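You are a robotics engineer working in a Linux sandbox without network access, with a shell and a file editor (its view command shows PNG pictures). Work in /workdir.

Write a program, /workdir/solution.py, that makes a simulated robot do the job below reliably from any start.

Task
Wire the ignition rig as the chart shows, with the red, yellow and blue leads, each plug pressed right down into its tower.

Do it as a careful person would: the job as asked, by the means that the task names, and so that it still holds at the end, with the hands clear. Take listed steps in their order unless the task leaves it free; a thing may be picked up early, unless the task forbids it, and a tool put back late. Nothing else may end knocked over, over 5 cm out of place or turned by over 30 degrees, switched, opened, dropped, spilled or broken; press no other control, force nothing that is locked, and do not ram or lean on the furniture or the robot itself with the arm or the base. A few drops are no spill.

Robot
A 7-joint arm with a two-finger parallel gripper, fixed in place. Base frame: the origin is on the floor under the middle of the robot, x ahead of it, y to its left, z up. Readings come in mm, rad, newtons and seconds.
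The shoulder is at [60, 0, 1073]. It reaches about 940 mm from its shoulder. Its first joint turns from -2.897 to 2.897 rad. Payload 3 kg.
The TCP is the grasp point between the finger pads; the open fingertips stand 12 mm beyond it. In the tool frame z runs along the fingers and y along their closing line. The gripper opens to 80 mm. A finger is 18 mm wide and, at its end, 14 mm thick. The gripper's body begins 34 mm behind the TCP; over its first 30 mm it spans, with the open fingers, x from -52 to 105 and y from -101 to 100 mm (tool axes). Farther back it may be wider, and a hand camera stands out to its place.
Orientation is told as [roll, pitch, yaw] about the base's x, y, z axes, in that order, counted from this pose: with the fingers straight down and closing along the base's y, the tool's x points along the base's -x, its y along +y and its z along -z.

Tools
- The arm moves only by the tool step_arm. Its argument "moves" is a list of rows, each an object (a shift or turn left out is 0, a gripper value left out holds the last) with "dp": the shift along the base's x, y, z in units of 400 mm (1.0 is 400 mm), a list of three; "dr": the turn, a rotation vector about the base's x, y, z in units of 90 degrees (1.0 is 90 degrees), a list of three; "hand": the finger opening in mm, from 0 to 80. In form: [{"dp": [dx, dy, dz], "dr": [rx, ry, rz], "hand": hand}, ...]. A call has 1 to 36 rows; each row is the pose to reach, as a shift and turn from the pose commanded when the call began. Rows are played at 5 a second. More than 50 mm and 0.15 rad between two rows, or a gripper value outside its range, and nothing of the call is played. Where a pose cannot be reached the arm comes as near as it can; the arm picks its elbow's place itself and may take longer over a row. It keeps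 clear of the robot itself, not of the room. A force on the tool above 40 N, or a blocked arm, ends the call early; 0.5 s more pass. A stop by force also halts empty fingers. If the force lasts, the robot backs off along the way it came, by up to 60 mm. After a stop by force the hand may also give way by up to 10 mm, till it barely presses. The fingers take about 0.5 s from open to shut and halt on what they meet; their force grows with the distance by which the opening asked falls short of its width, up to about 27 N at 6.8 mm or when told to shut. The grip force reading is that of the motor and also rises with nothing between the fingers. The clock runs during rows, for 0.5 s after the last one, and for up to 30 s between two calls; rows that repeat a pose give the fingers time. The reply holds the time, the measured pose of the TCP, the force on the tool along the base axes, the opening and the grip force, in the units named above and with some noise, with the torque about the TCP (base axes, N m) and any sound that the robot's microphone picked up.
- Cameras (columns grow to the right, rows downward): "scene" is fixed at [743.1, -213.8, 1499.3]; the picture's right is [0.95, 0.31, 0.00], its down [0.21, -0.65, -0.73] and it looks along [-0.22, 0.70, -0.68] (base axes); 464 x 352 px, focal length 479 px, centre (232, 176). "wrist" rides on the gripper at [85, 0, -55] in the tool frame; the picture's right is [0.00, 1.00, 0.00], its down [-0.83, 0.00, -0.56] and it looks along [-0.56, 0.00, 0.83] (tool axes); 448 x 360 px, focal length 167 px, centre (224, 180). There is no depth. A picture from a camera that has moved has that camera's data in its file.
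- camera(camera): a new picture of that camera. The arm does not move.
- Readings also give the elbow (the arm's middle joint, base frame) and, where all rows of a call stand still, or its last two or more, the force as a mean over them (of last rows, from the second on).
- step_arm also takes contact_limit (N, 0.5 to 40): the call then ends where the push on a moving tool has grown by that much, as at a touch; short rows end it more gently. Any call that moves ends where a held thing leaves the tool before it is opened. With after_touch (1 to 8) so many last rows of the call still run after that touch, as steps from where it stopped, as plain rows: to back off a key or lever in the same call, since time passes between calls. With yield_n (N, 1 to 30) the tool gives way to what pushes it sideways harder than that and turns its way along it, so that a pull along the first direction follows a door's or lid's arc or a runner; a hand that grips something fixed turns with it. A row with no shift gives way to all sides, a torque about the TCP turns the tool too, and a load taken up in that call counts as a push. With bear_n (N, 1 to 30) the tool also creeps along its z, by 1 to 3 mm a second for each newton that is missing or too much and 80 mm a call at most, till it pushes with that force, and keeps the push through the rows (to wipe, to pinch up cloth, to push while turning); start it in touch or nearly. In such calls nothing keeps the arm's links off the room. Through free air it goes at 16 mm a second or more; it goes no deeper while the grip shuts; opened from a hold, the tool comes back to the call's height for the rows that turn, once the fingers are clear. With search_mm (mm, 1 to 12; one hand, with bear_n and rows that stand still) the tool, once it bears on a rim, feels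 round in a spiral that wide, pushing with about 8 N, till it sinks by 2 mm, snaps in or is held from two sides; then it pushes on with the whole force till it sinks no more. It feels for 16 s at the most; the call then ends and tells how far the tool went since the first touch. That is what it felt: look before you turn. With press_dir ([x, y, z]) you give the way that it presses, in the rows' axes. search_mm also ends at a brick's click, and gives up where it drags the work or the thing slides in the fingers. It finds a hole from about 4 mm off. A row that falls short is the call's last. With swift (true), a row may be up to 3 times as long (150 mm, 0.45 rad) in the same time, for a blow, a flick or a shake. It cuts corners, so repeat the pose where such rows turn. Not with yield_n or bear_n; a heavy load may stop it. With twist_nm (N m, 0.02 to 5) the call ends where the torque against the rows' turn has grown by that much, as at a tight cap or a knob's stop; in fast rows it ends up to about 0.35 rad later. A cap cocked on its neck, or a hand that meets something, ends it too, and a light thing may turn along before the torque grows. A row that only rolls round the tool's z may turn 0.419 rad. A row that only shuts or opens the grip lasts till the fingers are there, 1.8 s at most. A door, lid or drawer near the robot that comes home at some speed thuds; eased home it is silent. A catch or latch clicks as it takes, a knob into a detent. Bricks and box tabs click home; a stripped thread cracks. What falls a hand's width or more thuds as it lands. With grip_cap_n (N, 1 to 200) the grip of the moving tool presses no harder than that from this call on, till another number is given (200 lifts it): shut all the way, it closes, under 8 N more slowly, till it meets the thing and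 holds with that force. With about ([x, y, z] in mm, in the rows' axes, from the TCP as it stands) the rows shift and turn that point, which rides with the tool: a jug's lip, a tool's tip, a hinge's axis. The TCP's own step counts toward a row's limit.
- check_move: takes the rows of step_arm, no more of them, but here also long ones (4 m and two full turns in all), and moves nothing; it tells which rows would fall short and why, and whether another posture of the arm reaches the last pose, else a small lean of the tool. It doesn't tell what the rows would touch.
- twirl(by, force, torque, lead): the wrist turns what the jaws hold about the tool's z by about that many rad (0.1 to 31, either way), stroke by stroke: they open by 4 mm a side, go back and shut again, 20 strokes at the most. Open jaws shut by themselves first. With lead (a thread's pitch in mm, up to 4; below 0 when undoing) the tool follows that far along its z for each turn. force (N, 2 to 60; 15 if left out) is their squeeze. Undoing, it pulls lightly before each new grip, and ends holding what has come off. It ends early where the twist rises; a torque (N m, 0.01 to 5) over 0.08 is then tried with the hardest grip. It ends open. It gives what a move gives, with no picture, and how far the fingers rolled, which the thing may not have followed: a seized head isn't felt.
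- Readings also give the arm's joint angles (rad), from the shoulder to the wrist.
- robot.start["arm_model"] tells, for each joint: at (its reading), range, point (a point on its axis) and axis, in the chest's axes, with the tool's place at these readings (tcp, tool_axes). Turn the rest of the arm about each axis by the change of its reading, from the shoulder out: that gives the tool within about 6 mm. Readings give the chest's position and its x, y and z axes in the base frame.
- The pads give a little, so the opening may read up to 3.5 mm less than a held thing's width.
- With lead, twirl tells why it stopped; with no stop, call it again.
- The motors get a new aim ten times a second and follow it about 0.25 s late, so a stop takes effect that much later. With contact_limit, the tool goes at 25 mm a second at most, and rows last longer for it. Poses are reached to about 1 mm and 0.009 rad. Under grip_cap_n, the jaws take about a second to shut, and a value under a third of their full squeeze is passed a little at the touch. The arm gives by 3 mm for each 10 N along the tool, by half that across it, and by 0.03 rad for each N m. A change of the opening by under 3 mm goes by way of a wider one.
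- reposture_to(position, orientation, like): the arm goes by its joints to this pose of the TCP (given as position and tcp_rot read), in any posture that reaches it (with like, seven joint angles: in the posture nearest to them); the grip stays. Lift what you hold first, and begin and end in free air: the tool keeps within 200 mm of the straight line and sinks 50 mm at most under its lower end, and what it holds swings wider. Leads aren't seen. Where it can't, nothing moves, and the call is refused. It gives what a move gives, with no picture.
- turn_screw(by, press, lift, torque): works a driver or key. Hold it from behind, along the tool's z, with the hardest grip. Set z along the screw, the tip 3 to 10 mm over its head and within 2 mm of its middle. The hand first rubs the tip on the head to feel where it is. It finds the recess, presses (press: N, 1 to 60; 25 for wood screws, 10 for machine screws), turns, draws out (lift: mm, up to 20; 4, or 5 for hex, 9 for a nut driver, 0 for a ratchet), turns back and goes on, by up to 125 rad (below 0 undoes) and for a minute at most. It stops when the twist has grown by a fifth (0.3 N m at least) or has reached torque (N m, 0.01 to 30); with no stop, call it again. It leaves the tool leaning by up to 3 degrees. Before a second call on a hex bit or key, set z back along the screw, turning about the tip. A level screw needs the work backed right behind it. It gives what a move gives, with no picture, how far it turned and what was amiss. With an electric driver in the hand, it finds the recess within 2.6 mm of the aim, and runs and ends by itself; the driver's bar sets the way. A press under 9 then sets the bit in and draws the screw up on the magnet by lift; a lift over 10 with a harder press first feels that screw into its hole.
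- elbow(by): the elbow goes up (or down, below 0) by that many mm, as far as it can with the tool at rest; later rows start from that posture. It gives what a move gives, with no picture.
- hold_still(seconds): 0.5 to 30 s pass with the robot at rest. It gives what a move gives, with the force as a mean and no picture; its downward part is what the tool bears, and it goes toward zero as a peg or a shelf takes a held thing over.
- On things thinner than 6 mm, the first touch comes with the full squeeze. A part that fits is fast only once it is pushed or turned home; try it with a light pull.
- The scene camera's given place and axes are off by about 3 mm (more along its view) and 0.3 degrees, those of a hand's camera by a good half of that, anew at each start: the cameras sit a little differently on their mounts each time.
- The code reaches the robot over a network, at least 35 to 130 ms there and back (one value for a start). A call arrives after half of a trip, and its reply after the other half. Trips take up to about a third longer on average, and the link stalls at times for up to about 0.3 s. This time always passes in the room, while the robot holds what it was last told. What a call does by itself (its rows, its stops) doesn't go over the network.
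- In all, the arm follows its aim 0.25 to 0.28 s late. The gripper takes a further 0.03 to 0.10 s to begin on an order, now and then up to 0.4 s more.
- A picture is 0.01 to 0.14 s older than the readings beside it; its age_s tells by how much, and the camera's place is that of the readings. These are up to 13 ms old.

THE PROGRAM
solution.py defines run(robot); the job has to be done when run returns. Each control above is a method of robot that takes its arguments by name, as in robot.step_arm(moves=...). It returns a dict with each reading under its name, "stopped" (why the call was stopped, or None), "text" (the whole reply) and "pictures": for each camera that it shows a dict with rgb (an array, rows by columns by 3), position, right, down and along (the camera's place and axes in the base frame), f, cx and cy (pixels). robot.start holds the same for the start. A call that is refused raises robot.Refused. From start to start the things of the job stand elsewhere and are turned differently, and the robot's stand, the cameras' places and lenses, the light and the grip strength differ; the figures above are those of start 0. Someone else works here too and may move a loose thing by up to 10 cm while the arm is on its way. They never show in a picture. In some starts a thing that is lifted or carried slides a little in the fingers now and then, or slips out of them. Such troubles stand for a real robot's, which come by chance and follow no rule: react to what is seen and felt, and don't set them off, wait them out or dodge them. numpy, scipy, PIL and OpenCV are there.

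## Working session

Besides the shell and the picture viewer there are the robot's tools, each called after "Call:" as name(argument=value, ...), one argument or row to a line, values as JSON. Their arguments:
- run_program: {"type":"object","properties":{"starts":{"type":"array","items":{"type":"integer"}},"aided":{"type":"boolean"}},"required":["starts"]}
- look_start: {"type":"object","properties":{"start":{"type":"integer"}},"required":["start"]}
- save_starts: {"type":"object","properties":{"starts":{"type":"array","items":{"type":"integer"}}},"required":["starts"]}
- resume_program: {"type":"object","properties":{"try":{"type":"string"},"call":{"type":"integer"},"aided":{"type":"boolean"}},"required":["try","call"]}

Start 0 reads:
clock: 0.0
position: [492.9, 61.3, 1078.1]
tcp_rot: [0.0, 0.0, 0.0]
wrist_force: [-0.6, 0.0, 0.7]
moment: [0.02, 0.0, 0.0]
gripper_width: 80.0
grasp_force: 0.1
joint angles: [0.14, -0.337, 0.002, 2.414, 0.0, 1.066, 0.14]
elbow: [35.7, -4.2, 1396.6]
chest position: [0.1, -0.0, 1073.1]
chest axes: [[1.0, 0.0002, 0.0], [-0.0002, 1.0, 0.0], [0.0, 0.0, 1.0]]
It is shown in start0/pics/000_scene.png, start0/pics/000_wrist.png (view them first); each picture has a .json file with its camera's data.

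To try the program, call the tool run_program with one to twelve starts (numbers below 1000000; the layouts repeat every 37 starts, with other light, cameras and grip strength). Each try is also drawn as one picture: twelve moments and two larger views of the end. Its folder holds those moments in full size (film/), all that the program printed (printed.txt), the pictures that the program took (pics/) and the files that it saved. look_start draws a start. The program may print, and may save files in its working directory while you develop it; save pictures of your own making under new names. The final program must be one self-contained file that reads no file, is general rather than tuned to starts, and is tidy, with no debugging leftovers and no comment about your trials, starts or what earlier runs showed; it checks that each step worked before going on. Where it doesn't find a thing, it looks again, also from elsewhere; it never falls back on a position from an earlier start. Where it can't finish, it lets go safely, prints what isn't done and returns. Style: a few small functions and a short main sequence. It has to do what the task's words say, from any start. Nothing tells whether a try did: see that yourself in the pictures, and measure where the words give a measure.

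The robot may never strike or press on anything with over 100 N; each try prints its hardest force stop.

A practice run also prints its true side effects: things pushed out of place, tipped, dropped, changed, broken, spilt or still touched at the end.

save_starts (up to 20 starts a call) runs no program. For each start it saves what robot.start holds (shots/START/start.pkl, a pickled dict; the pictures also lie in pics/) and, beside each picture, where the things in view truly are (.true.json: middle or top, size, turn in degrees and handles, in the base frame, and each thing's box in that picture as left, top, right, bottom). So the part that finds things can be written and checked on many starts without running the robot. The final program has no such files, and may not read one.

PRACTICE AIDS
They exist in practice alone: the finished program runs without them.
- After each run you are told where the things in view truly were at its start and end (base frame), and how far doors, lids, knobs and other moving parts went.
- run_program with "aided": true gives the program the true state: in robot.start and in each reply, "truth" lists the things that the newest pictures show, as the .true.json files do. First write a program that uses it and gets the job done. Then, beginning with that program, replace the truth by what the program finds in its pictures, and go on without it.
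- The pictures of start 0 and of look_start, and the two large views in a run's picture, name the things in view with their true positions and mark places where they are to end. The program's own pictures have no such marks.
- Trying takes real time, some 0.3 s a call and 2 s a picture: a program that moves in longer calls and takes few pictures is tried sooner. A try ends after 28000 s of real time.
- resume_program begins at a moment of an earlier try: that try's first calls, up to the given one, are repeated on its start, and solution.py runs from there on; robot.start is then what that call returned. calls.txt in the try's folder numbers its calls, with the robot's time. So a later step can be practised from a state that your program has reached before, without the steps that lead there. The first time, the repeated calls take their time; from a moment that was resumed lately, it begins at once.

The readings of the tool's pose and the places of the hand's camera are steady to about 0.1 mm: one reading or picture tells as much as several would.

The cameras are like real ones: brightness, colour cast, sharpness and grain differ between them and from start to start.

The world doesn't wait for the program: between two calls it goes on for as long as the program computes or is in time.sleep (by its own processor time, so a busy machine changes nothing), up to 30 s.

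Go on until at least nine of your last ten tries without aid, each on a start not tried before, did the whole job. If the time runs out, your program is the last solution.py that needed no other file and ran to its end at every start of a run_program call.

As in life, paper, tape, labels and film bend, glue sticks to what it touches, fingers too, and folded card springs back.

```bash
cd /workdir; ls -laR . | head -50; cat start0/pics/*.json; nproc; free -g; python3 -V
```

```text
.:
total 16
drwxr-xr-x  4 agent agent 4096 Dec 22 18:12 .
drwxr-xr-x 22 root  root  4096 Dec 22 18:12 ..
drwxr-xr-x  2 agent agent 4096 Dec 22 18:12 pics
drwxr-xr-x  3 agent agent 4096 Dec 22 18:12 start0

./pics:
total 8
drwxr-xr-x 2 agent agent 4096 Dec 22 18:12 .
drwxr-xr-x 4 agent agent 4096 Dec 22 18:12 ..

./start0:
total 12
drwxr-xr-x 3 agent agent 4096 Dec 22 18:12 .
drwxr-xr-x 4 agent agent 4096 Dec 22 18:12 ..
drwxr-xr-x 2 agent agent 4096 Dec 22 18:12 pics

./start0/pics:
total 480
drwxr-xr-x 2 agent agent   4096 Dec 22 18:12 .
drwxr-xr-x 3 agent agent   4096 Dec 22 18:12 ..
-rw-r--r-- 1 agent agent    193 Jan  1  1970 000_scene.json
-rw-r--r-- 1 agent agent 252405 Jan  1  1970 000_scene.png
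-rw-r--r-- 1 agent agent    192 Jan  1  1970 000_wrist.json
-rw-r--r-- 1 agent agent 217497 Jan  1  1970 000_wrist.png
{"position": [743.1, -213.8, 1499.3], "right": [0.952, 0.306, 0.0], "down": [0.208, -0.6472, -0.7334], "along": [-0.2244, 0.6983, -0.6797], "f": 478.8, "cx": 232.0, "cy": 176.0, "age_s": 0.107}{"position": [407.4, 61.8, 1133.3], "right": [0.0002, 1.0, 0.0006], "down": [0.8272, -0.0006, 0.5618], "along": [0.5618, 0.0004, -0.8272], "f": 167.2, "cx": 224.0, "cy": 180.0, "age_s": 0.044}2
               total        used        free      shared  buff/cache   available
Mem:               3           0           3           0           0           3
Swap:              0           0           0
Python 3.13.15
```

View /workdir/start0/pics/000_scene.png

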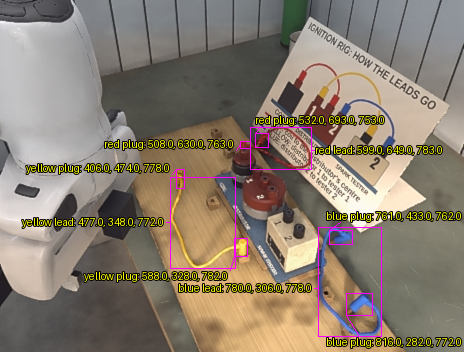

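View /workdir/start0/pics/000_wrist.png

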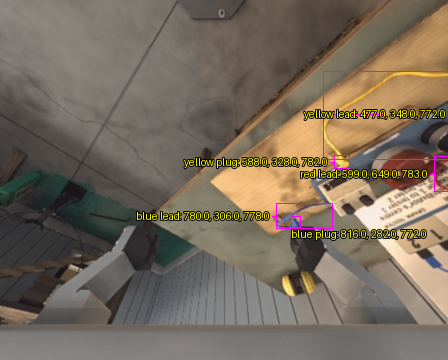

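Call:
save_starts(
  starts=[0,1,2,3,4,5,6,7,8,9,10,11,12,13,14,15,16,17,18,19],
)

```text
shots/0: start.pkl, pics/000_scene.true.json, pics/000_wrist.true.json
shots/1: start.pkl, pics/000_scene.true.json, pics/000_wrist.true.json
shots/2: start.pkl, pics/000_scene.true.json, pics/000_wrist.true.json
shots/3: start.pkl, pics/000_scene.true.json, pics/000_wrist.true.json
shots/4: start.pkl, pics/000_scene.true.json, pics/000_wrist.true.json
shots/5: start.pkl, pics/000_scene.true.json, pics/000_wrist.true.json
shots/6: start.pkl, pics/000_scene.true.json, pics/000_wrist.true.json
shots/7: start.pkl, pics/000_scene.true.json, pics/000_wrist.true.json
shots/8: start.pkl, pics/000_scene.true.json, pics/000_wrist.true.json
shots/9: start.pkl, pics/000_scene.true.json, pics/000_wrist.true.json
shots/10: start.pkl, pics/000_scene.true.json, pics/000_wrist.true.json
shots/11: start.pkl, pics/000_scene.true.json, pics/000_wrist.true.json
shots/12: start.pkl, pics/000_scene.true.json, pics/000_wrist.true.json
shots/13: start.pkl, pics/000_scene.true.json, pics/000_wrist.true.json
shots/14: start.pkl, pics/000_scene.true.json, pics/000_wrist.true.json
shots/15: start.pkl, pics/000_scene.true.json, pics/000_wrist.true.json
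shots/16: start.pkl, pics/000_scene.true.json, pics/000_wrist.true.json
shots/17: start.pkl, pics/000_scene.true.json, pics/000_wrist.true.json
shots/18: start.pkl, pics/000_scene.true.json, pics/000_wrist.true.json
shots/19: start.pkl, pics/000_scene.true.json, pics/000_wrist.true.json
```

Call:
look_start(
  start=1,
)

```text
clock: 0.0
position: [401.7, 175.4, 1092.2]
tcp_rot: [0.0, 0.0, 0.0]
wrist_force: [0.4, 0.4, -0.3]
moment: [0.01, -0.02, 0.01]
gripper_width: 80.2
grasp_force: 0.1
joint angles: [0.429, -0.524, 0.042, 2.534, 0.023, 1.131, 0.456]
elbow: [-21.6, -33.7, 1387.8]
chest position: [0.1, -0.1, 1073.0]
chest axes: [[1.0, 0.0, 0.0], [0.0, 1.0, 0.0], [0.0, 0.0, 1.0]]
pictures: runs/002_start1/pics/000_scene.png, runs/002_start1/pics/000_wrist.png
```

Call:
save_starts(
  starts=[20,21,22,23,24,25,26,27,28,29,30,31,32,33,34,35,36],
)

```text
shots/20: start.pkl, pics/000_scene.true.json, pics/000_wrist.true.json
shots/21: start.pkl, pics/000_scene.true.json, pics/000_wrist.true.json
shots/22: start.pkl, pics/000_scene.true.json, pics/000_wrist.true.json
shots/23: start.pkl, pics/000_scene.true.json, pics/000_wrist.true.json
shots/24: start.pkl, pics/000_scene.true.json, pics/000_wrist.true.json
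shots/25: start.pkl, pics/000_scene.true.json, pics/000_wrist.true.json
shots/26: start.pkl, pics/000_scene.true.json, pics/000_wrist.true.json
shots/27: start.pkl, pics/000_scene.true.json, pics/000_wrist.true.json
shots/28: start.pkl, pics/000_scene.true.json, pics/000_wrist.true.json
shots/29: start.pkl, pics/000_scene.true.json, pics/000_wrist.true.json
shots/30: start.pkl, pics/000_scene.true.json, pics/000_wrist.true.json
shots/31: start.pkl, pics/000_scene.true.json, pics/000_wrist.true.json
shots/32: start.pkl, pics/000_scene.true.json, pics/000_wrist.true.json
shots/33: start.pkl, pics/000_scene.true.json, pics/000_wrist.true.json
shots/34: start.pkl, pics/000_scene.true.json, pics/000_wrist.true.json
shots/35: start.pkl, pics/000_scene.true.json, pics/000_wrist.true.json
shots/36: start.pkl, pics/000_scene.true.json, pics/000_wrist.true.json
```

```bash
cd /workdir; ls -R shots/0 runs; cat shots/0/pics/000_scene.true.json; echo; cat shots/0/pics/000_wrist.true.json; python3 -c "
import pickle
d=pickle.load(open('shots/0/start.pkl','rb'))
for k,v in d.items():
    if k!='pictures': print(k, repr(v)[:3000])
    else:
        for c,p in v.items(): print(c,{a:(b if a!='rgb' else (b.shape,b.dtype)) for a,b in p.items()})
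"; pip list 2>/dev/null
```

```text
runs:
002_start1

runs/002_start1:
pics

runs/002_start1/pics:
000_scene.json
000_scene.png
000_wrist.json
000_wrist.png

shots/0:
pics
start.pkl

shots/0/pics:
000_scene.json
000_scene.png
000_scene.true.json
000_wrist.json
000_wrist.png
000_wrist.true.json
{"time_s": 0.0, "things": [{"name": "red lead", "centre": [599.0, 649.0, 783.0], "corners": [[664.0, 613.0, 791.0], [664.0, 613.0, 791.0], [541.0, 704.0, 766.0], [513.0, 649.0, 764.0]], "top_z": 828.0, "box": [250, 127, 311, 169]}, {"name": "red plug", "centre": [532.0, 693.0, 753.0], "size": [25.0, 16.0, 48.0], "yaw": -34.0, "tilt": 76, "foot_top_z": [733.0, 773.0], "box": [255, 133, 268, 147]}, {"name": "red plug", "centre": [508.0, 630.0, 763.0], "size": [25.0, 16.0, 48.0], "yaw": 24.0, "tilt": 73, "foot_top_z": [745.0, 781.0], "box": [240, 141, 250, 148]}, {"name": "yellow lead", "centre": [477.0, 348.0, 772.0], "corners": [[523.0, 280.0, 764.0], [579.0, 320.0, 798.0], [412.0, 464.0, 795.0], [412.0, 464.0, 795.0]], "top_z": 798.0, "box": [170, 177, 235, 268]}, {"name": "yellow plug", "centre": [406.0, 474.0, 778.0], "size": [25.0, 16.0, 48.0], "yaw": -61.0, "tilt": 3, "foot_top_z": [754.0, 803.0], "box": [176, 169, 184, 188]}, {"name": "yellow plug", "centre": [588.0, 328.0, 782.0], "size": [25.0, 16.0, 48.0], "yaw": -139.0, "tilt": 0, "foot_top_z": [758.0, 806.0], "box": [234, 238, 247, 256]}, {"name": "blue lead", "centre": [780.0, 306.0, 778.0], "corners": [[855.0, 260.0, 758.0], [764.0, 432.0, 781.0], [737.0, 408.0, 789.0], [810.0, 226.0, 782.0]], "top_z": 793.0, "box": [318, 227, 381, 336]}, {"name": "blue plug", "centre": [761.0, 433.0, 762.0], "size": [25.0, 16.0, 48.0], "yaw": -165.0, "tilt": 45, "foot_top_z": [736.0, 788.0], "box": [329, 230, 352, 244]}, {"name": "blue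 plug", "centre": [816.0, 282.0, 772.0], "size": [25.0, 16.0, 48.0], "yaw": 2.0, "tilt": 40, "foot_top_z": [744.0, 799.0], "box": [346, 293, 372, 315]}]}
{"time_s": 0.0, "things": [{"name": "red lead", "centre": [599.0, 649.0, 783.0], "corners": [[664.0, 613.0, 791.0], [664.0, 613.0, 791.0], [541.0, 704.0, 766.0], [513.0, 649.0, 764.0]], "top_z": 828.0, "box": [434, 156, 448, 191]}, {"name": "red plug", "centre": [532.0, 693.0, 753.0], "size": [25.0, 16.0, 48.0], "yaw": -34.0, "tilt": 76, "foot_top_z": [733.0, 773.0]}, {"name": "red plug", "centre": [508.0, 630.0, 763.0], "size": [25.0, 16.0, 48.0], "yaw": 24.0, "tilt": 73, "foot_top_z": [745.0, 781.0]}, {"name": "yellow lead", "centre": [477.0, 348.0, 772.0], "corners": [[523.0, 280.0, 764.0], [579.0, 320.0, 798.0], [412.0, 464.0, 795.0], [412.0, 464.0, 795.0]], "top_z": 798.0, "box": [323, 71, 448, 159]}, {"name": "yellow plug", "centre": [406.0, 474.0, 778.0], "size": [25.0, 16.0, 48.0], "yaw": -61.0, "tilt": 3, "foot_top_z": [754.0, 803.0]}, {"name": "yellow plug", "centre": [588.0, 328.0, 782.0], "size": [25.0, 16.0, 48.0], "yaw": -139.0, "tilt": 0, "foot_top_z": [758.0, 806.0], "box": [334, 155, 349, 168]}, {"name": "blue lead", "centre": [780.0, 306.0, 778.0], "corners": [[855.0, 260.0, 758.0], [764.0, 432.0, 781.0], [737.0, 408.0, 789.0], [810.0, 226.0, 782.0]], "top_z": 793.0, "box": [276, 203, 332, 228]}, {"name": "blue plug", "centre": [761.0, 433.0, 762.0], "size": [25.0, 16.0, 48.0], "yaw": -165.0, "tilt": 45, "foot_top_z": [736.0, 788.0]}, {"name": "blue plug", "centre": [816.0, 282.0, 772.0], "size": [25.0, 16.0, 48.0], "yaw": 2.0, "tilt": 40, "foot_top_z": [744.0, 799.0], "box": [291, 216, 300, 227]}]}stopped None
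text 'clock: 0.0\nposition: [492.9, 61.3, 1078.1]\ntcp_rot: [0.0, 0.0, 0.0]\nwrist_force: [-0.6, 0.0, 0.7]\nmoment: [0.02, 0.0, 0.0]\ngripper_width: 80.0\ngrasp_force: 0.1\njoint angles: [0.14, -0.337, 0.002, 2.414, 0.0, 1.066, 0.14]\nelbow: [35.7, -4.2, 1396.6]\nchest position: [0.1, -0.0, 1073.1]\nchest axes: [[1.0, 0.0002, 0.0], [-0.0002, 1.0, 0.0], [0.0, 0.0, 1.0]]'
clock 0.0
position [492.9, 61.3, 1078.1]
tcp_rot [0.0, 0.0, 0.0]
wrist_force [-0.6, 0.0, 0.7]
moment [0.02, 0.0, 0.0]
gripper_width 80.0
grasp_force 0.1
joint angles [0.14, -0.337, 0.002, 2.414, 0.0, 1.066, 0.14]
elbow [35.7, -4.2, 1396.6]
chest position [0.1, -0.0, 1073.1]
chest axes [[1.0, 0.0002, 0.0], [-0.0002, 1.0, 0.0], [0.0, 0.0, 1.0]]
scene {'position': array([ 743.1, -213.8, 1499.3]), 'right': array([0.952, 0.306, 0.   ]), 'down': array([ 0.208 , -0.6472, -0.7334]), 'along': array([-0.2244,  0.6983, -0.6797]), 'f': 478.8, 'cx': 232.0, 'cy': 176.0, 'age_s': 0.107, 'rgb': ((352, 464, 3), dtype('uint8'))}
wrist {'position': array([ 407.4,   61.8, 1133.3]), 'right': array([2.e-04, 1.e+00, 6.e-04]), 'down': array([ 8.272e-01, -6.000e-04,  5.618e-01]), 'along': array([ 5.618e-01,  4.000e-04, -8.272e-01]), 'f': 167.2, 'cx': 224.0, 'cy': 180.0, 'age_s': 0.044, 'rgb': ((360, 448, 3), dtype('uint8'))}
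arm_model {'at': [0.13928, -0.33737, 0.00087, 2.41292, 0.00017, 1.06605, 0.1398], 'range': [[-2.86234, 2.86234], [-1.72788, 1.72788], [-2.86234, 2.86234], [0.10472, 3.03687], [-2.86234, 2.86234], [-0.57596, 3.12414], [-3.64774, 2.07694]], 'point': [[60.0, 0.0, 0.0], [60.0, 0.0, 0.0], [-43.6, -14.5, 298.2], [33.5, -3.6, 325.5], [405.8, 48.8, 212.0], [405.8, 48.8, 212.0], [493.0, 61.1, 105.0]], 'axis': [[0.0, 0.0, 1.0], [-0.1388, 0.9903, 0.0], [-0.3279, -0.046, 0.9436], [-0.1397, 0.9902, -0.0003], [0.8668, 0.1221, -0.4835], [-0.1396, 0.9902, -0.0001], [0.0, -0.0001, -1.0]], 'slides': [False, False, False, False, False, False, False], 'tcp': [493.0, 61.1, 5.0], 'tool_axes': [[-1.0, -0.0003, 0.0], [-0.0003, 1.0, -0.0001], [0.0, -0.0001, -1.0]]}
```

```bash
cd /workdir; mkdir -p v; cat > mont.py <<'E'
import pickle,cv2,numpy as np,sys
def load(s): return pickle.load(open(f'shots/{s}/start.pkl','rb'))
for k in range(0,37,6):
    ims=[]
    for s in range(k,k+6):
        if s<37:
            im=load(s)['pictures']['scene']['rgb'][:,:,::-1].copy()
            im=cv2.resize(im,(650,493),interpolation=cv2.INTER_CUBIC)
            cv2.putText(im,str(s),(5,25),0,0.9,(0,255,255),2)
        else: im=np.zeros((493,650,3),np.uint8)
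        ims.append(im)
    cv2.imwrite(f'v/m{k//6}.png',np.vstack([np.hstack(ims[:3]),np.hstack(ims[3:])]))
im=load(0)['pictures']['scene']['rgb'][:,:,::-1]
cv2.imwrite('v/s0.png',cv2.resize(im,None,fx=3.5,fy=3.5,interpolation=cv2.INTER_CUBIC))
E
python3 mont.py; python3 -m pip list 2>/dev/null; which gcc g++; python3 -c "import cv2,scipy,numpy;print(cv2.__version__,scipy.__version__,numpy.__version__)"
```

```text
4.12.0 1.16.1 2.3.5which: no gcc in (/usr/local/sbin:/usr/local/bin:/usr/sbin:/usr/bin:/sbin:/bin)
which: no g++ in (/usr/local/sbin:/usr/local/bin:/usr/sbin:/usr/bin:/sbin:/bin)
```

View /workdir/v/s0.png

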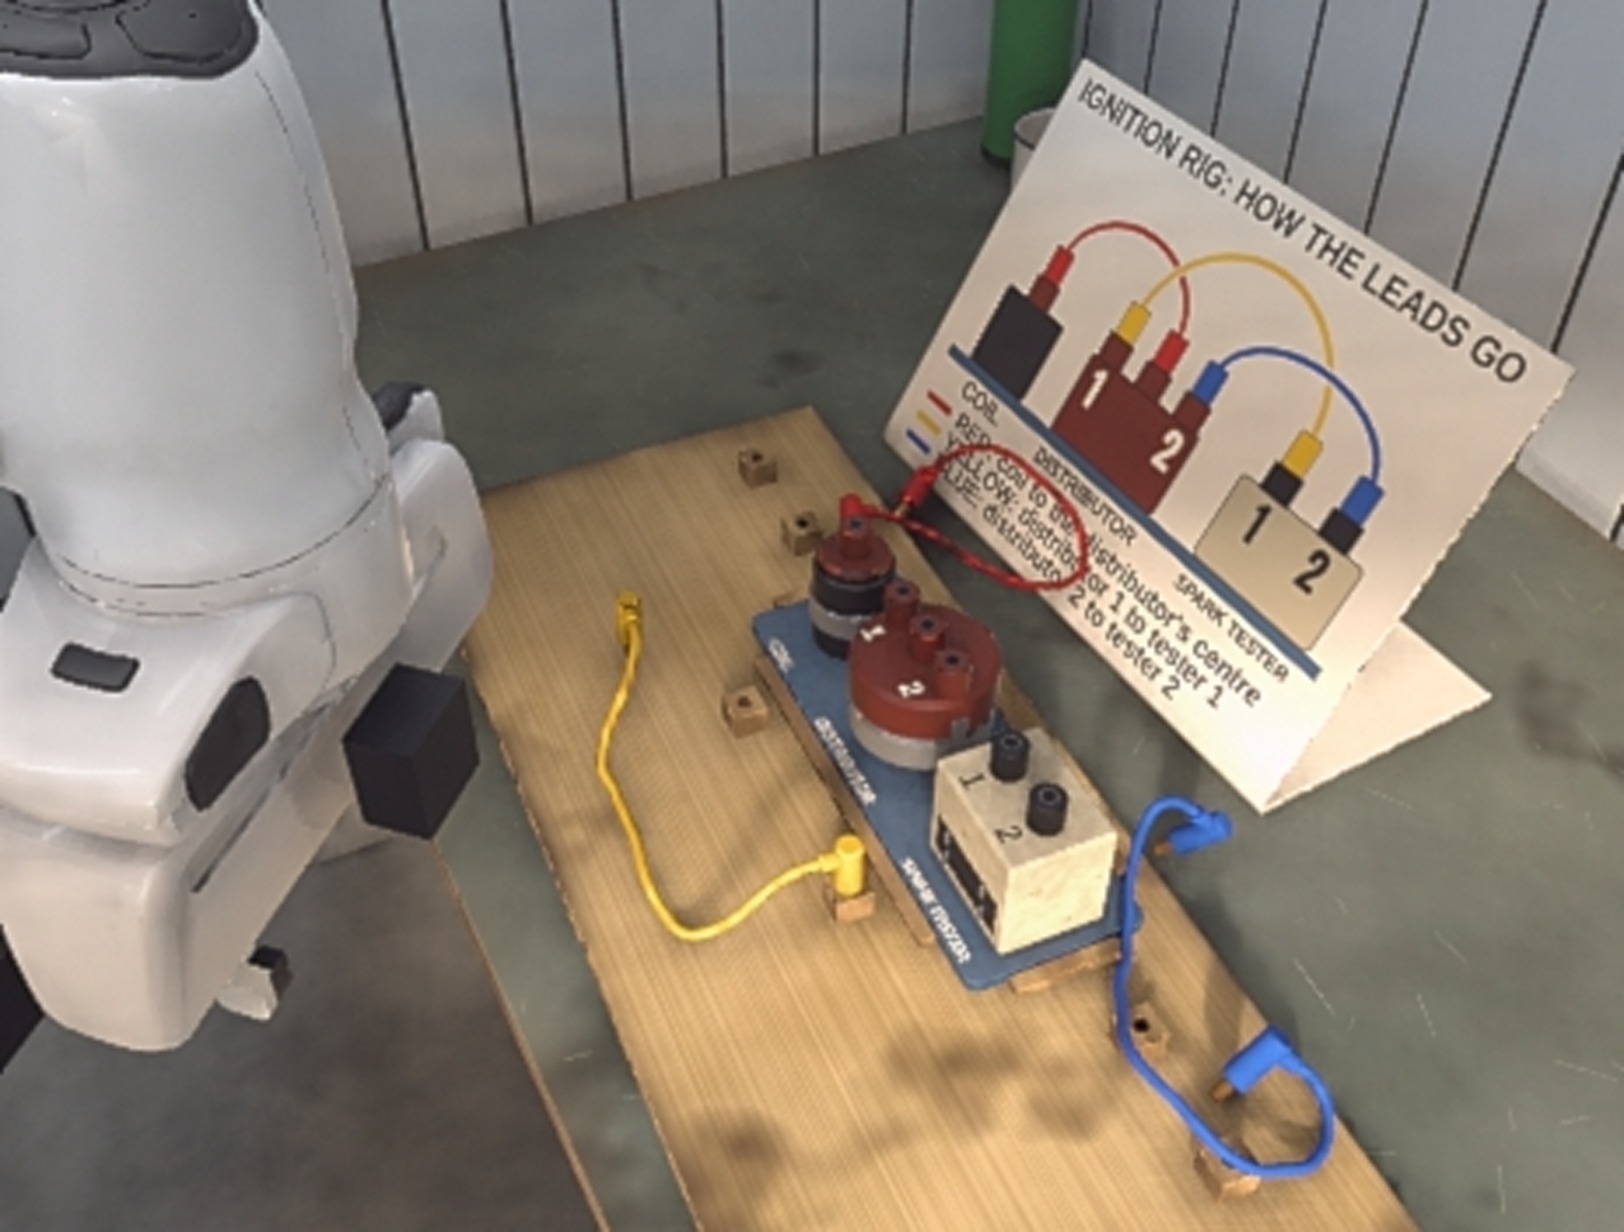

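View /workdir/v/m0.png

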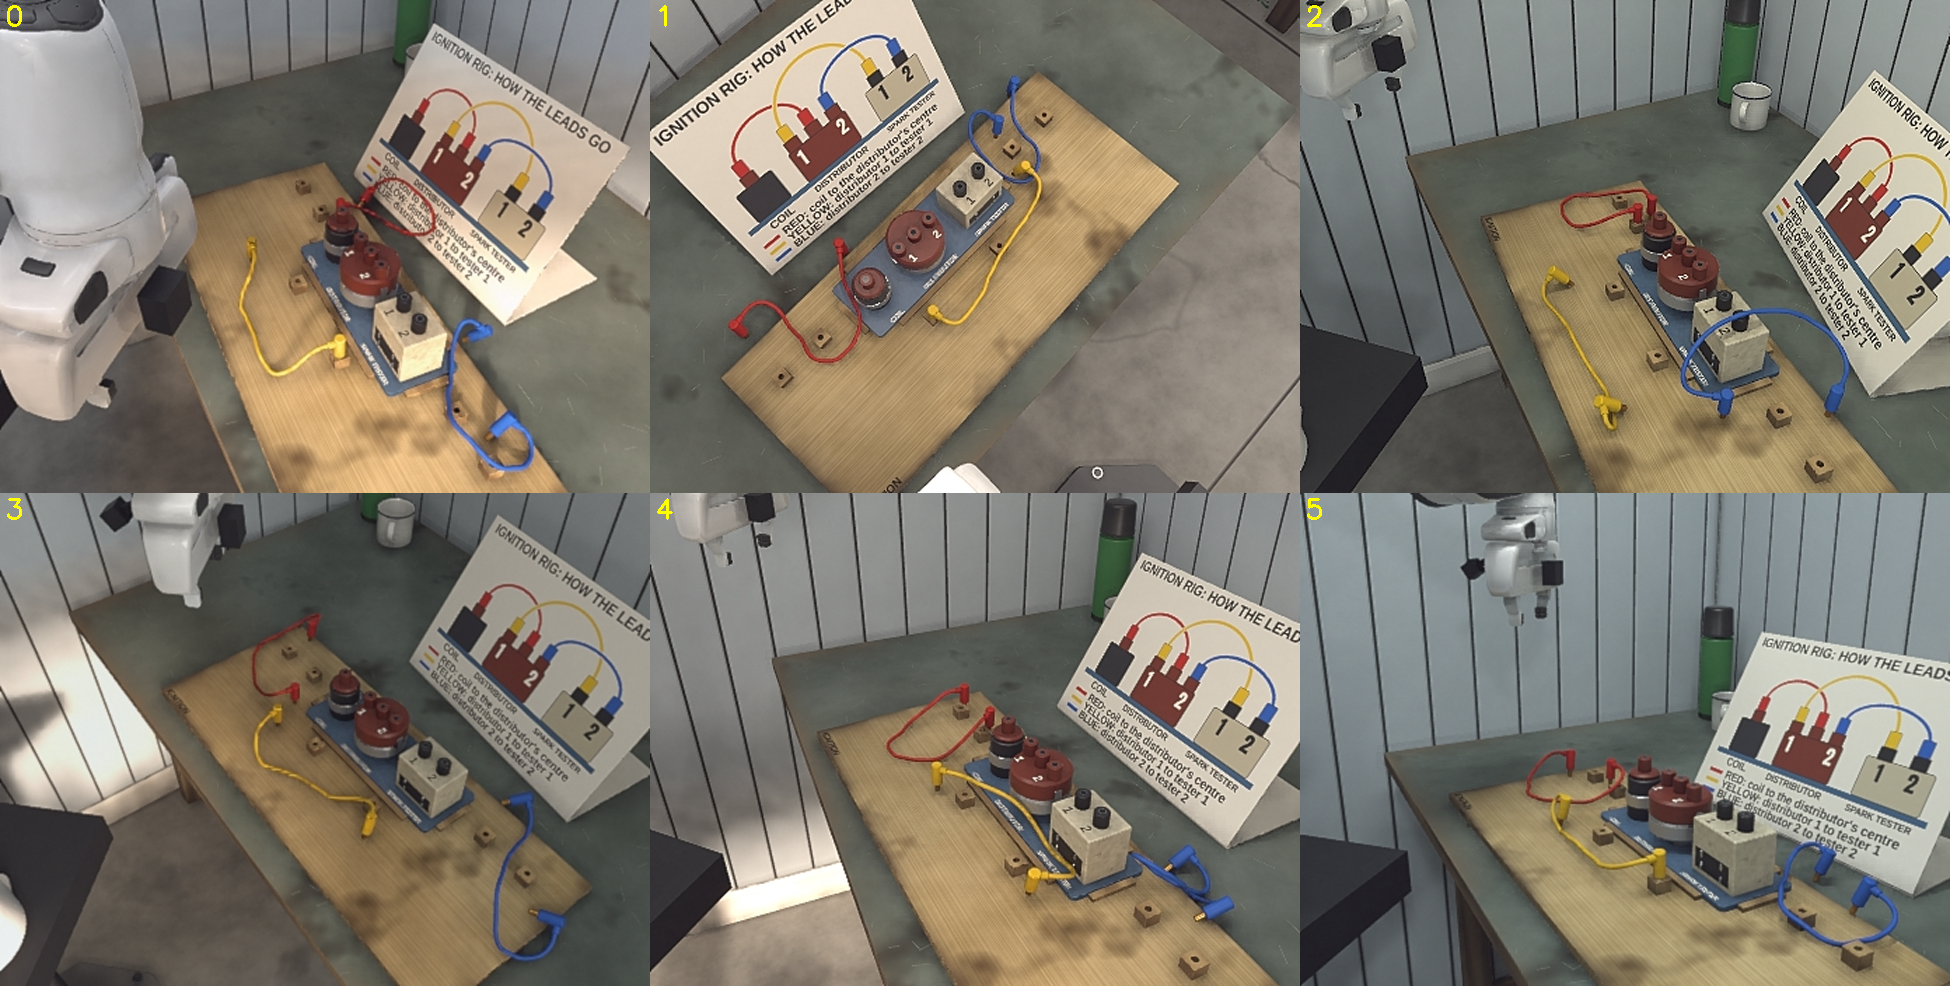

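View /workdir/v/m1.png

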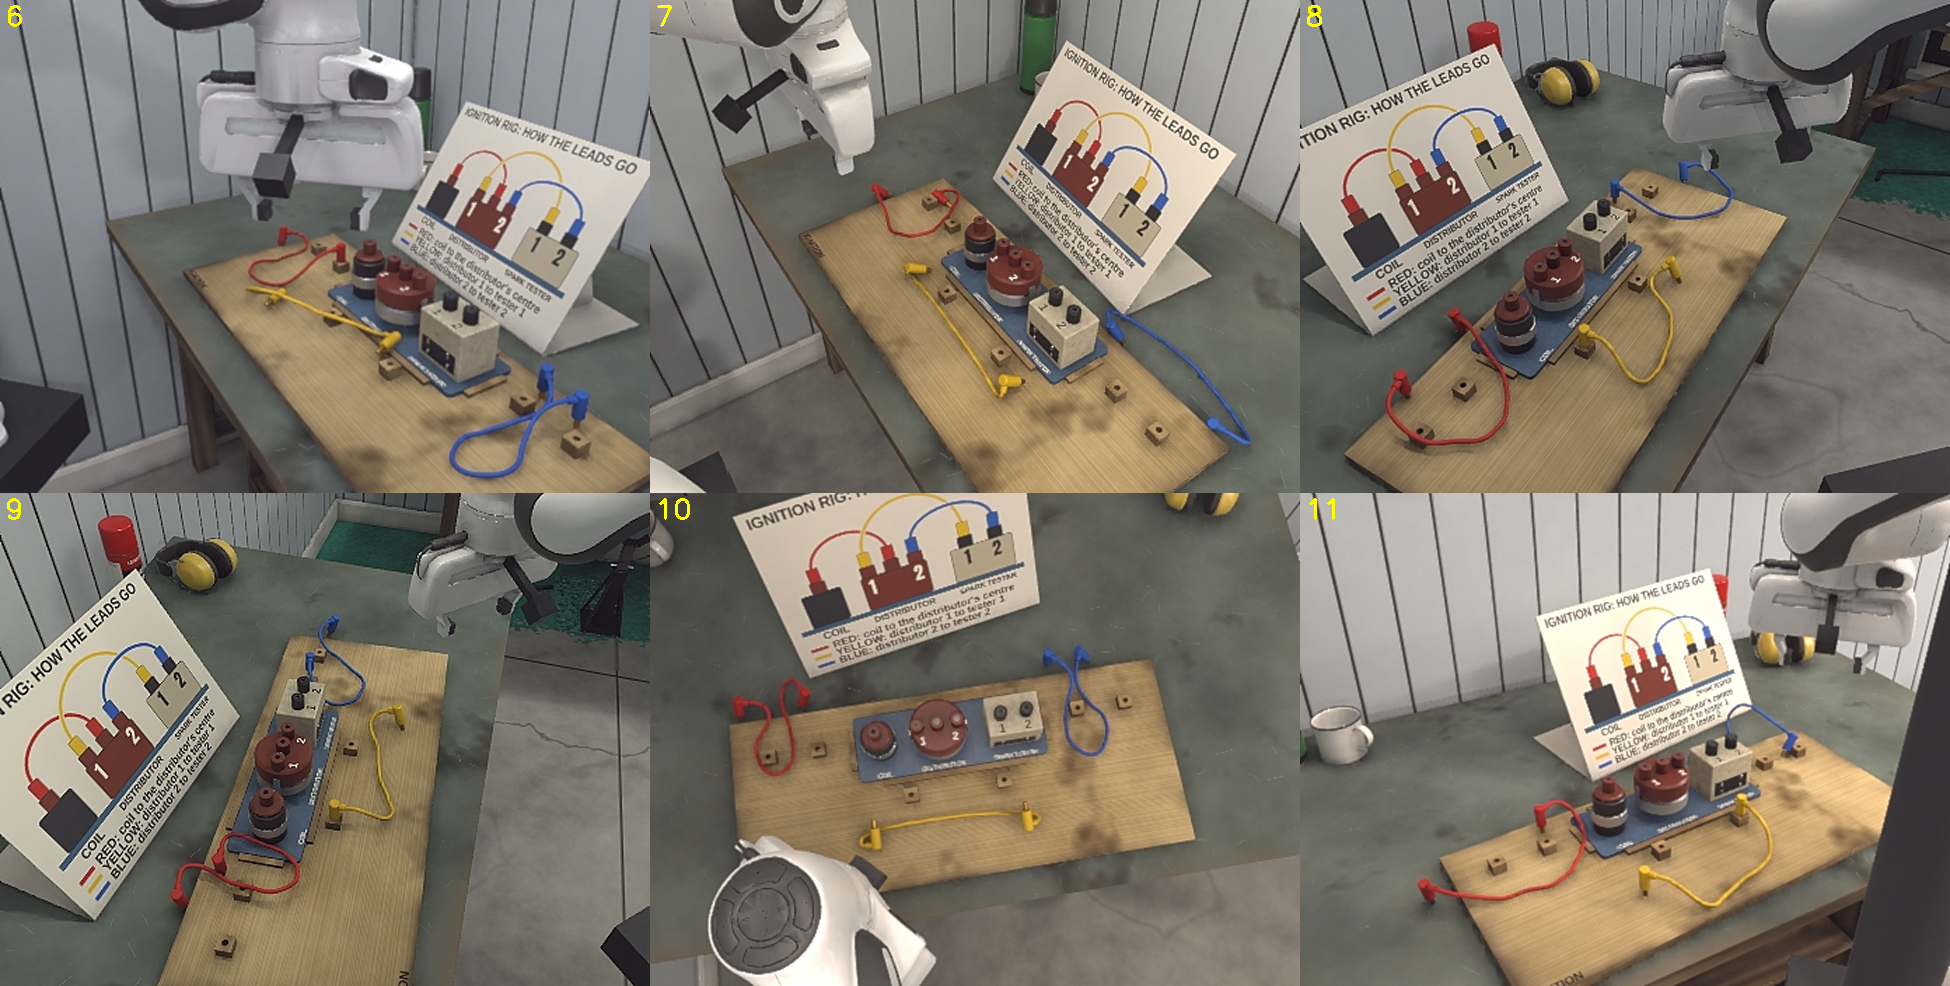

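```bash
cd /workdir; python3 -c "
import json
for s in range(37):
    d=json.load(open(f'shots/{s}/pics/000_scene.true.json'))
    print(s, ' | '.join(f\"{t['name'][0]} {[int(x) for x in t['centre']]} y{t['yaw']:.0f} t{t.get('tilt')}\" for t in d['things'] if 'plug' in t['name']), set(t['name'] for t in d['things'] if 'plug' not in t['name'] and 'lead' not in t['name']))
"
cat > solution.py <<'E'
def run(robot):
    print(robot.start.get('truth'))
    for i in range(3):
        r=robot.hold_still(seconds=1)
        r=robot.camera(camera='scene')
        print(r['text'])
        print(r.get('truth'))
E
```

```text
0 r [532, 693, 753] y-34 t76 | r [508, 630, 763] y24 t73 | y [406, 474, 778] y-61 t3 | y [588, 328, 782] y-139 t0 | b [761, 433, 762] y-165 t45 | b [816, 282, 772] y2 t40 set()
1 r [809, 178, 763] y-70 t17 | r [787, -11, 765] y140 t8 | y [606, -37, 782] y-179 t3 | y [672, -302, 775] y-164 t23 | b [757, -331, 777] y4 t16 | b [788, -405, 765] y126 t12 set()
2 r [374, 619, 778] y131 t3 | r [361, 576, 782] y-139 t0 | y [298, 398, 771] y-131 t42 | y [452, 196, 771] y-59 t51 | b [578, 236, 778] y-165 t2 | b [708, 288, 778] y72 t8 set()
3 r [418, 663, 778] y76 t10 | r [413, 486, 778] y-148 t5 | y [395, 429, 778] y-125 t4 | y [573, 239, 776] y90 t19 | b [794, 322, 766] y-74 t61 | b [825, 135, 761] y-101 t74 {'ignition rig', 'ignition board'}
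4 r [321, 661, 782] y-136 t1 | r [390, 611, 778] y-96 t3 | y [382, 439, 778] y-5 t1 | y [578, 294, 778] y31 t14 | b [735, 424, 753] y-26 t58 | b [782, 345, 765] y92 t62 set()
5 r [281, 534, 778] y162 t7 | r [372, 505, 778] y-38 t4 | y [349, 335, 778] y123 t14 | y [527, 191, 782] y-136 t2 | b [718, 303, 763] y118 t22 | b [766, 204, 776] y-36 t20 {'ignition rig', 'ignition board'}
6 r [645, -248, 763] y-83 t16 | r [561, -376, 782] y134 t1 | y [431, -299, 761] y72 t89 | y [339, -497, 769] y64 t85 | b [285, -708, 778] y-170 t2 | b [243, -740, 778] y114 t2 {'ignition rig', 'ignition board'}
7 r [596, 575, 759] y-107 t45 | r [684, 492, 763] y21 t74 | y [546, 350, 767] y101 t59 | y [541, 74, 768] y-145 t53 | b [735, 68, 760] y62 t35 | b [735, -127, 760] y-73 t37 {'ignition rig', 'ignition board'}
8 r [386, 707, 778] y154 t3 | r [494, 629, 765] y-148 t13 | y [407, 459, 782] y-134 t2 | y [515, 304, 776] y109 t25 | b [733, 343, 778] y-148 t0 | b [781, 198, 762] y-74 t26 {'ignition rig', 'ignition board'}
9 r [469, 713, 765] y-23 t11 | r [484, 648, 779] y-35 t6 | y [479, 467, 782] y-130 t0 | y [607, 278, 776] y47 t21 | b [794, 347, 779] y151 t6 | b [894, 248, 765] y110 t21 {'ignition rig', 'ignition board'}
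10 r [438, 757, 760] y-50 t33 | r [512, 688, 761] y68 t30 | y [402, 452, 766] y133 t102 | y [571, 269, 776] y-29 t121 | b [808, 389, 765] y-89 t6 | b [846, 346, 761] y-159 t34 {'ignition rig', 'ignition board'}
11 r [103, 700, 764] y-95 t13 | r [285, 610, 778] y-19 t8 | y [196, 416, 778] y-97 t3 | y [393, 317, 782] y-131 t0 | b [622, 269, 775] y23 t31 {'ignition rig', 'ignition board'}
12 r [384, 646, 778] y-155 t4 | r [528, 594, 758] y180 t48 | y [424, 437, 778] y-167 t5 | y [587, 292, 778] y-73 t3 | b [841, 264, 769] y-122 t62 | b [866, 231, 761] y78 t74 {'ignition board'}
13 r [206, 694, 778] y-167 t4 | r [338, 621, 778] y82 t3 | y [359, 484, 782] y-133 t3 | y [515, 316, 778] y-47 t0 | b [609, 388, 768] y-132 t63 | b [713, 354, 763] y-170 t71 {'ignition rig', 'ignition board'}
14 r [384, 744, 753] y-129 t74 | r [431, 666, 770] y140 t49 | y [398, 463, 782] y-135 t0 | y [545, 270, 778] y162 t1 | b [673, 328, 782] y-135 t0 | b [755, 347, 778] y1 t9 set()
15 r [288, 681, 777] y-27 t11 | r [305, 623, 779] y147 t6 | y [269, 404, 777] y103 t14 | y [485, 280, 777] y98 t22 | b [674, 302, 778] y-49 t4 | b [699, 182, 772] y120 t41 {'ignition rig', 'ignition board'}
16 r [276, 580, 775] y85 t31 | r [406, 533, 778] y-177 t5 | y [328, 368, 777] y-133 t9 | y [541, 220, 777] y-133 t12 | b [700, 282, 778] y-176 t2 | b [754, 239, 778] y-26 t10 {'ignition rig', 'ignition board'}
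17 r [360, 698, 764] y-78 t11 | r [365, 643, 778] y-159 t8 | y [331, 452, 782] y-137 t0 | y [488, 261, 778] y154 t0 | b [631, 351, 775] y47 t31 | b [697, 308, 778] y105 t9 {'ignition rig', 'ignition board'}
18 r [361, 652, 778] y-152 t3 | r [321, 481, 778] y-152 t3 | y [370, 406, 771] y-44 t49 | y [482, 210, 763] y-66 t74 | b [660, 290, 774] y-40 t30 | b [715, 141, 773] y110 t38 {'ignition rig', 'ignition board'}
19 r [265, 688, 778] y-16 t5 | r [343, 571, 782] y-131 t0 | y [313, 419, 768] y9 t51 | y [534, 298, 765] y-20 t67 | b [667, 397, 776] y90 t23 | b [783, 250, 778] y-106 t5 {'ignition rig', 'ignition board'}
20 r [301, 664, 777] y13 t12 | r [336, 640, 778] y-111 t2 | y [318, 428, 782] y-135 t2 | y [452, 276, 779] y-81 t7 | b [608, 332, 778] y-165 t0 | b [733, 171, 762] y-47 t26 {'ignition rig', 'ignition board'}
21 r [457, 638, 777] y75 t21 | r [530, 570, 765] y175 t8 | y [490, 360, 782] y-133 t2 | y [652, 203, 778] y-23 t0 | b [806, 228, 778] y-89 t2 | b [854, 247, 765] y-107 t9 set()
22 r [268, 776, 775] y112 t24 | y [326, 491, 769] y81 t46 | y [559, 388, 765] y-14 t66 | b [687, 437, 777] y15 t20 | b [722, 244, 778] y115 t3 {'ignition board'}
23 r [335, 810, 778] y132 t7 | r [326, 736, 782] y-135 t0 | y [329, 692, 777] y49 t11 | y [460, 461, 782] y-135 t3 | b [673, 561, 759] y-8 t35 | b [714, 475, 766] y-12 t59 set()
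24 r [392, 546, 778] y-175 t5 | r [474, 506, 778] y-52 t6 | y [404, 318, 782] y-138 t2 | y [535, 143, 776] y38 t17 | b [726, 182, 778] y-125 t1 | b [792, 126, 778] y-11 t12 {'ignition rig', 'ignition board'}
25 r [208, 727, 778] y-159 t7 | r [412, 708, 777] y7 t17 | y [323, 495, 778] y-28 t4 | y [510, 356, 778] y95 t6 | b [697, 417, 765] y-155 t9 | b [694, 227, 778] y-142 t4 {'ignition rig', 'ignition board'}
26 r [329, 739, 778] y-128 t2 | r [359, 691, 778] y-130 t2 | y [280, 490, 763] y100 t73 | y [423, 341, 768] y178 t74 | b [605, 408, 778] y-93 t2 | b [703, 432, 765] y-52 t8 set()
27 r [176, 701, 778] y-107 t3 | r [295, 685, 778] y113 t8 | y [247, 424, 778] y-36 t3 | y [426, 350, 782] y-134 t0 | b [539, 308, 778] y44 t8 | b [678, 246, 776] y149 t21 {'ignition rig', 'ignition board'}
28 r [310, 463, 778] y-33 t2 | r [458, 468, 778] y-121 t3 | y [431, 269, 772] y-154 t36 | y [596, 92, 770] y-50 t54 | b [753, 133, 782] y-135 t5 | b [821, 154, 778] y-67 t9 {'ignition board'}
29 r [315, 806, 764] y-56 t4 | r [277, 742, 778] y-34 t3 | y [288, 554, 766] y100 t61 | y [428, 361, 773] y103 t38 | b [624, 408, 778] y-122 t4 | b [664, 254, 778] y152 t3 {'ignition rig', 'ignition board'}
30 r [327, 666, 763] y-53 t74 | r [434, 558, 768] y-71 t60 | y [359, 357, 778] y46 t7 | y [531, 264, 782] y-131 t0 | b [727, 319, 778] y164 t4 | b [808, 193, 778] y-168 t1 {'ignition rig', 'ignition board'}
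31 r [280, 640, 776] y-60 t18 | r [279, 494, 778] y-135 t1 | y [276, 404, 778] y-146 t0 | y [451, 270, 773] y61 t34 | b [600, 353, 778] y32 t14 | b [682, 356, 776] y-150 t26 set()
32 r [557, 682, 777] y-146 t11 | r [650, 527, 776] y64 t20 | y [433, 447, 779] y148 t7 | y [492, 245, 782] y177 t2 | b [634, 91, 779] y120 t8 | b [639, 44, 778] y126 t2 set()
33 r [412, 709, 778] y-59 t1 | r [405, 648, 782] y-135 t0 | y [347, 464, 769] y29 t50 | y [581, 348, 770] y23 t45 | b [743, 444, 765] y-169 t11 | b [831, 368, 761] y72 t23 {'ignition rig', 'ignition board'}
34 r [706, 181, 764] y-83 t9 | r [611, 159, 782] y179 t0 | y [498, 54, 778] y174 t4 | y [436, -165, 778] y-165 t0 | b [578, -228, 771] y-12 t44 | b [732, -305, 754] y-89 t59 {'ignition rig', 'ignition board'}
35 r [-50, 665, 770] y93 t45 | y [204, 509, 782] y-91 t2 | y [409, 432, 778] y-80 t4 | b [499, 624, 783] y54 t4 | b [611, 511, 773] y-162 t40 {'ignition board'}
36 r [772, 286, 782] y-101 t2 | r [848, 111, 764] y-74 t25 | y [650, 59, 782] y178 t0 | y [622, -157, 778] y61 t1 | b [774, -272, 772] y-39 t39 | b [760, -351, 774] y32 t30 set()
```

Call:
run_program(
  starts=[0],
  aided=true,
)

```text
start 0: the program ran to its end; ended at 5 s after 6 calls; force stops 0; side effects: none; picture: runs/004_start0/film.png
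truly, at the start (base frame, mm): red lead middle [599.0, 649.0, 783.0]; red plug middle [532.0, 693.0, 753.0], turned -34.0 degrees; red plug middle [508.0, 630.0, 763.0], turned 24.0 degrees; yellow lead middle [477.0, 348.0, 772.0]; yellow plug middle [406.0, 474.0, 778.0], turned -61.0 degrees; yellow plug middle [588.0, 328.0, 782.0], turned -139.0 degrees; blue lead middle [780.0, 306.0, 778.0]; blue plug middle [761.0, 433.0, 762.0], turned -165.0 degrees; blue plug middle [816.0, 282.0, 772.0], turned 2.0 degrees
truly, at the end (base frame, mm): red lead middle [599.0, 649.0, 783.0]; red plug middle [532.0, 693.0, 753.0], turned -34.0 degrees; red plug middle [508.0, 630.0, 763.0], turned 24.0 degrees; yellow lead middle [477.0, 348.0, 772.0]; yellow plug middle [406.0, 474.0, 778.0], turned -61.0 degrees; yellow plug middle [588.0, 328.0, 782.0], turned -139.0 degrees; blue lead middle [780.0, 306.0, 778.0]; blue plug middle [761.0, 433.0, 762.0], turned -165.0 degrees; blue plug middle [816.0, 282.0, 772.0], turned 2.0 degrees
, 48.0], 'yaw': -34.0, 'tilt': 76, 'foot_top_z': [733.0, 773.0]}, {'name': 'red plug', 'centre': [508.0, 630.0, 763.0], 'size': [25.0, 16.0, 48.0], 'yaw': 24.0, 'tilt': 73, 'foot_top_z': [745.0, 781.0]}, {'name': 'yellow lead', 'centre': [477.0, 348.0, 772.0], 'corners': [[523.0, 280.0, 764.0], [579.0, 320.0, 798.0], [412.0, 464.0, 795.0], [412.0, 464.0, 795.0]], 'top_z': 798.0}, {'name': 'yellow plug', 'centre': [406.0, 474.0, 778.0], 'size': [25.0, 16.0, 48.0], 'yaw': -61.0, 'tilt': 3, 'foot_top_z': [754.0, 803.0]}, {'name': 'yellow plug', 'centre': [588.0, 328.0, 782.0], 'size': [25.0, 16.0, 48.0], 'yaw': -139.0, 'tilt': 0, 'foot_top_z': [758.0, 806.0]}, {'name': 'blue lead', 'centre': [780.0, 306.0, 778.0], 'corners': [[855.0,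 260.0, 758.0], [764.0, 432.0, 781.0], [737.0, 408.0, 789.0], [810.0, 226.0, 782.0]], 'top_z': 793.0}, {'name': 'blue plug', 'centre': [761.0, 433.0, 762.0], 'size': [25.0, 16.0, 48.0], 'yaw': -165.0, 'tilt': 45, 'foot_top_z': [736.0, 788.0]}, {'name': 'blue plug', 'centre': [816.0, 282.0, 772.0], 'size': [25.0, 16.0, 48.0], 'yaw': 2.0, 'tilt': 40, 'foot_top_z': [744.0, 799.0]}]
taken
[{'name': 'red lead', 'centre': [599.0, 649.0, 783.0], 'corners': [[664.0, 613.0, 791.0], [664.0, 613.0, 791.0], [541.0, 704.0, 766.0], [513.0, 649.0, 764.0]], 'top_z': 828.0}, {'name': 'red plug', 'centre': [532.0, 693.0, 753.0], 'size': [25.0, 16.0, 48.0], 'yaw': -34.0, 'tilt': 76, 'foot_top_z': [733.0, 773.0]}, {'name': 'red plug', 'centre': [508.0, 630.0, 763.0], 'size': [25.0, 16.0, 48.0], 'yaw': 24.0, 'tilt': 73, 'foot_top_z': [745.0, 781.0]}, {'name': 'yellow lead', 'centre': [477.0, 348.0, 772.0], 'corners': [[523.0, 280.0, 764.0], [579.0, 320.0, 798.0], [412.0, 464.0, 795.0], [412.0, 464.0, 795.0]], 'top_z': 798.0}, {'name': 'yellow plug', 'centre': [406.0, 474.0, 778.0], 'size': [25.0, 16.0, 48.0], 'yaw': -61.0, 'tilt': 3, 'foot_top_z': [754.0, 803.0]}, {'name': 'yellow plug', 'centre': [588.0, 328.0, 782.0], 'size': [25.0, 16.0, 48.0], 'yaw': -139.0, 'tilt': 0, 'foot_top_z': [758.0, 806.0]}, {'name': 'blue lead', 'centre': [780.0, 306.0, 778.0], 'corners': [[855.0, 260.0, 758.0], [764.0, 432.0, 781.0], [737.0, 408.0, 789.0], [810.0, 226.0, 782.0]], 'top_z': 793.0}, {'name': 'blue plug', 'centre': [761.0, 433.0, 762.0], 'size': [25.0, 16.0, 48.0], 'yaw': -165.0, 'tilt': 45, 'foot_top_z': [736.0, 788.0]}, {'name': 'blue plug', 'centre': [816.0, 282.0, 772.0], 'size': [25.0, 16.0, 48.0], 'yaw': 2.0, 'tilt': 40, 'foot_top_z': [744.0, 799.0]}]
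```

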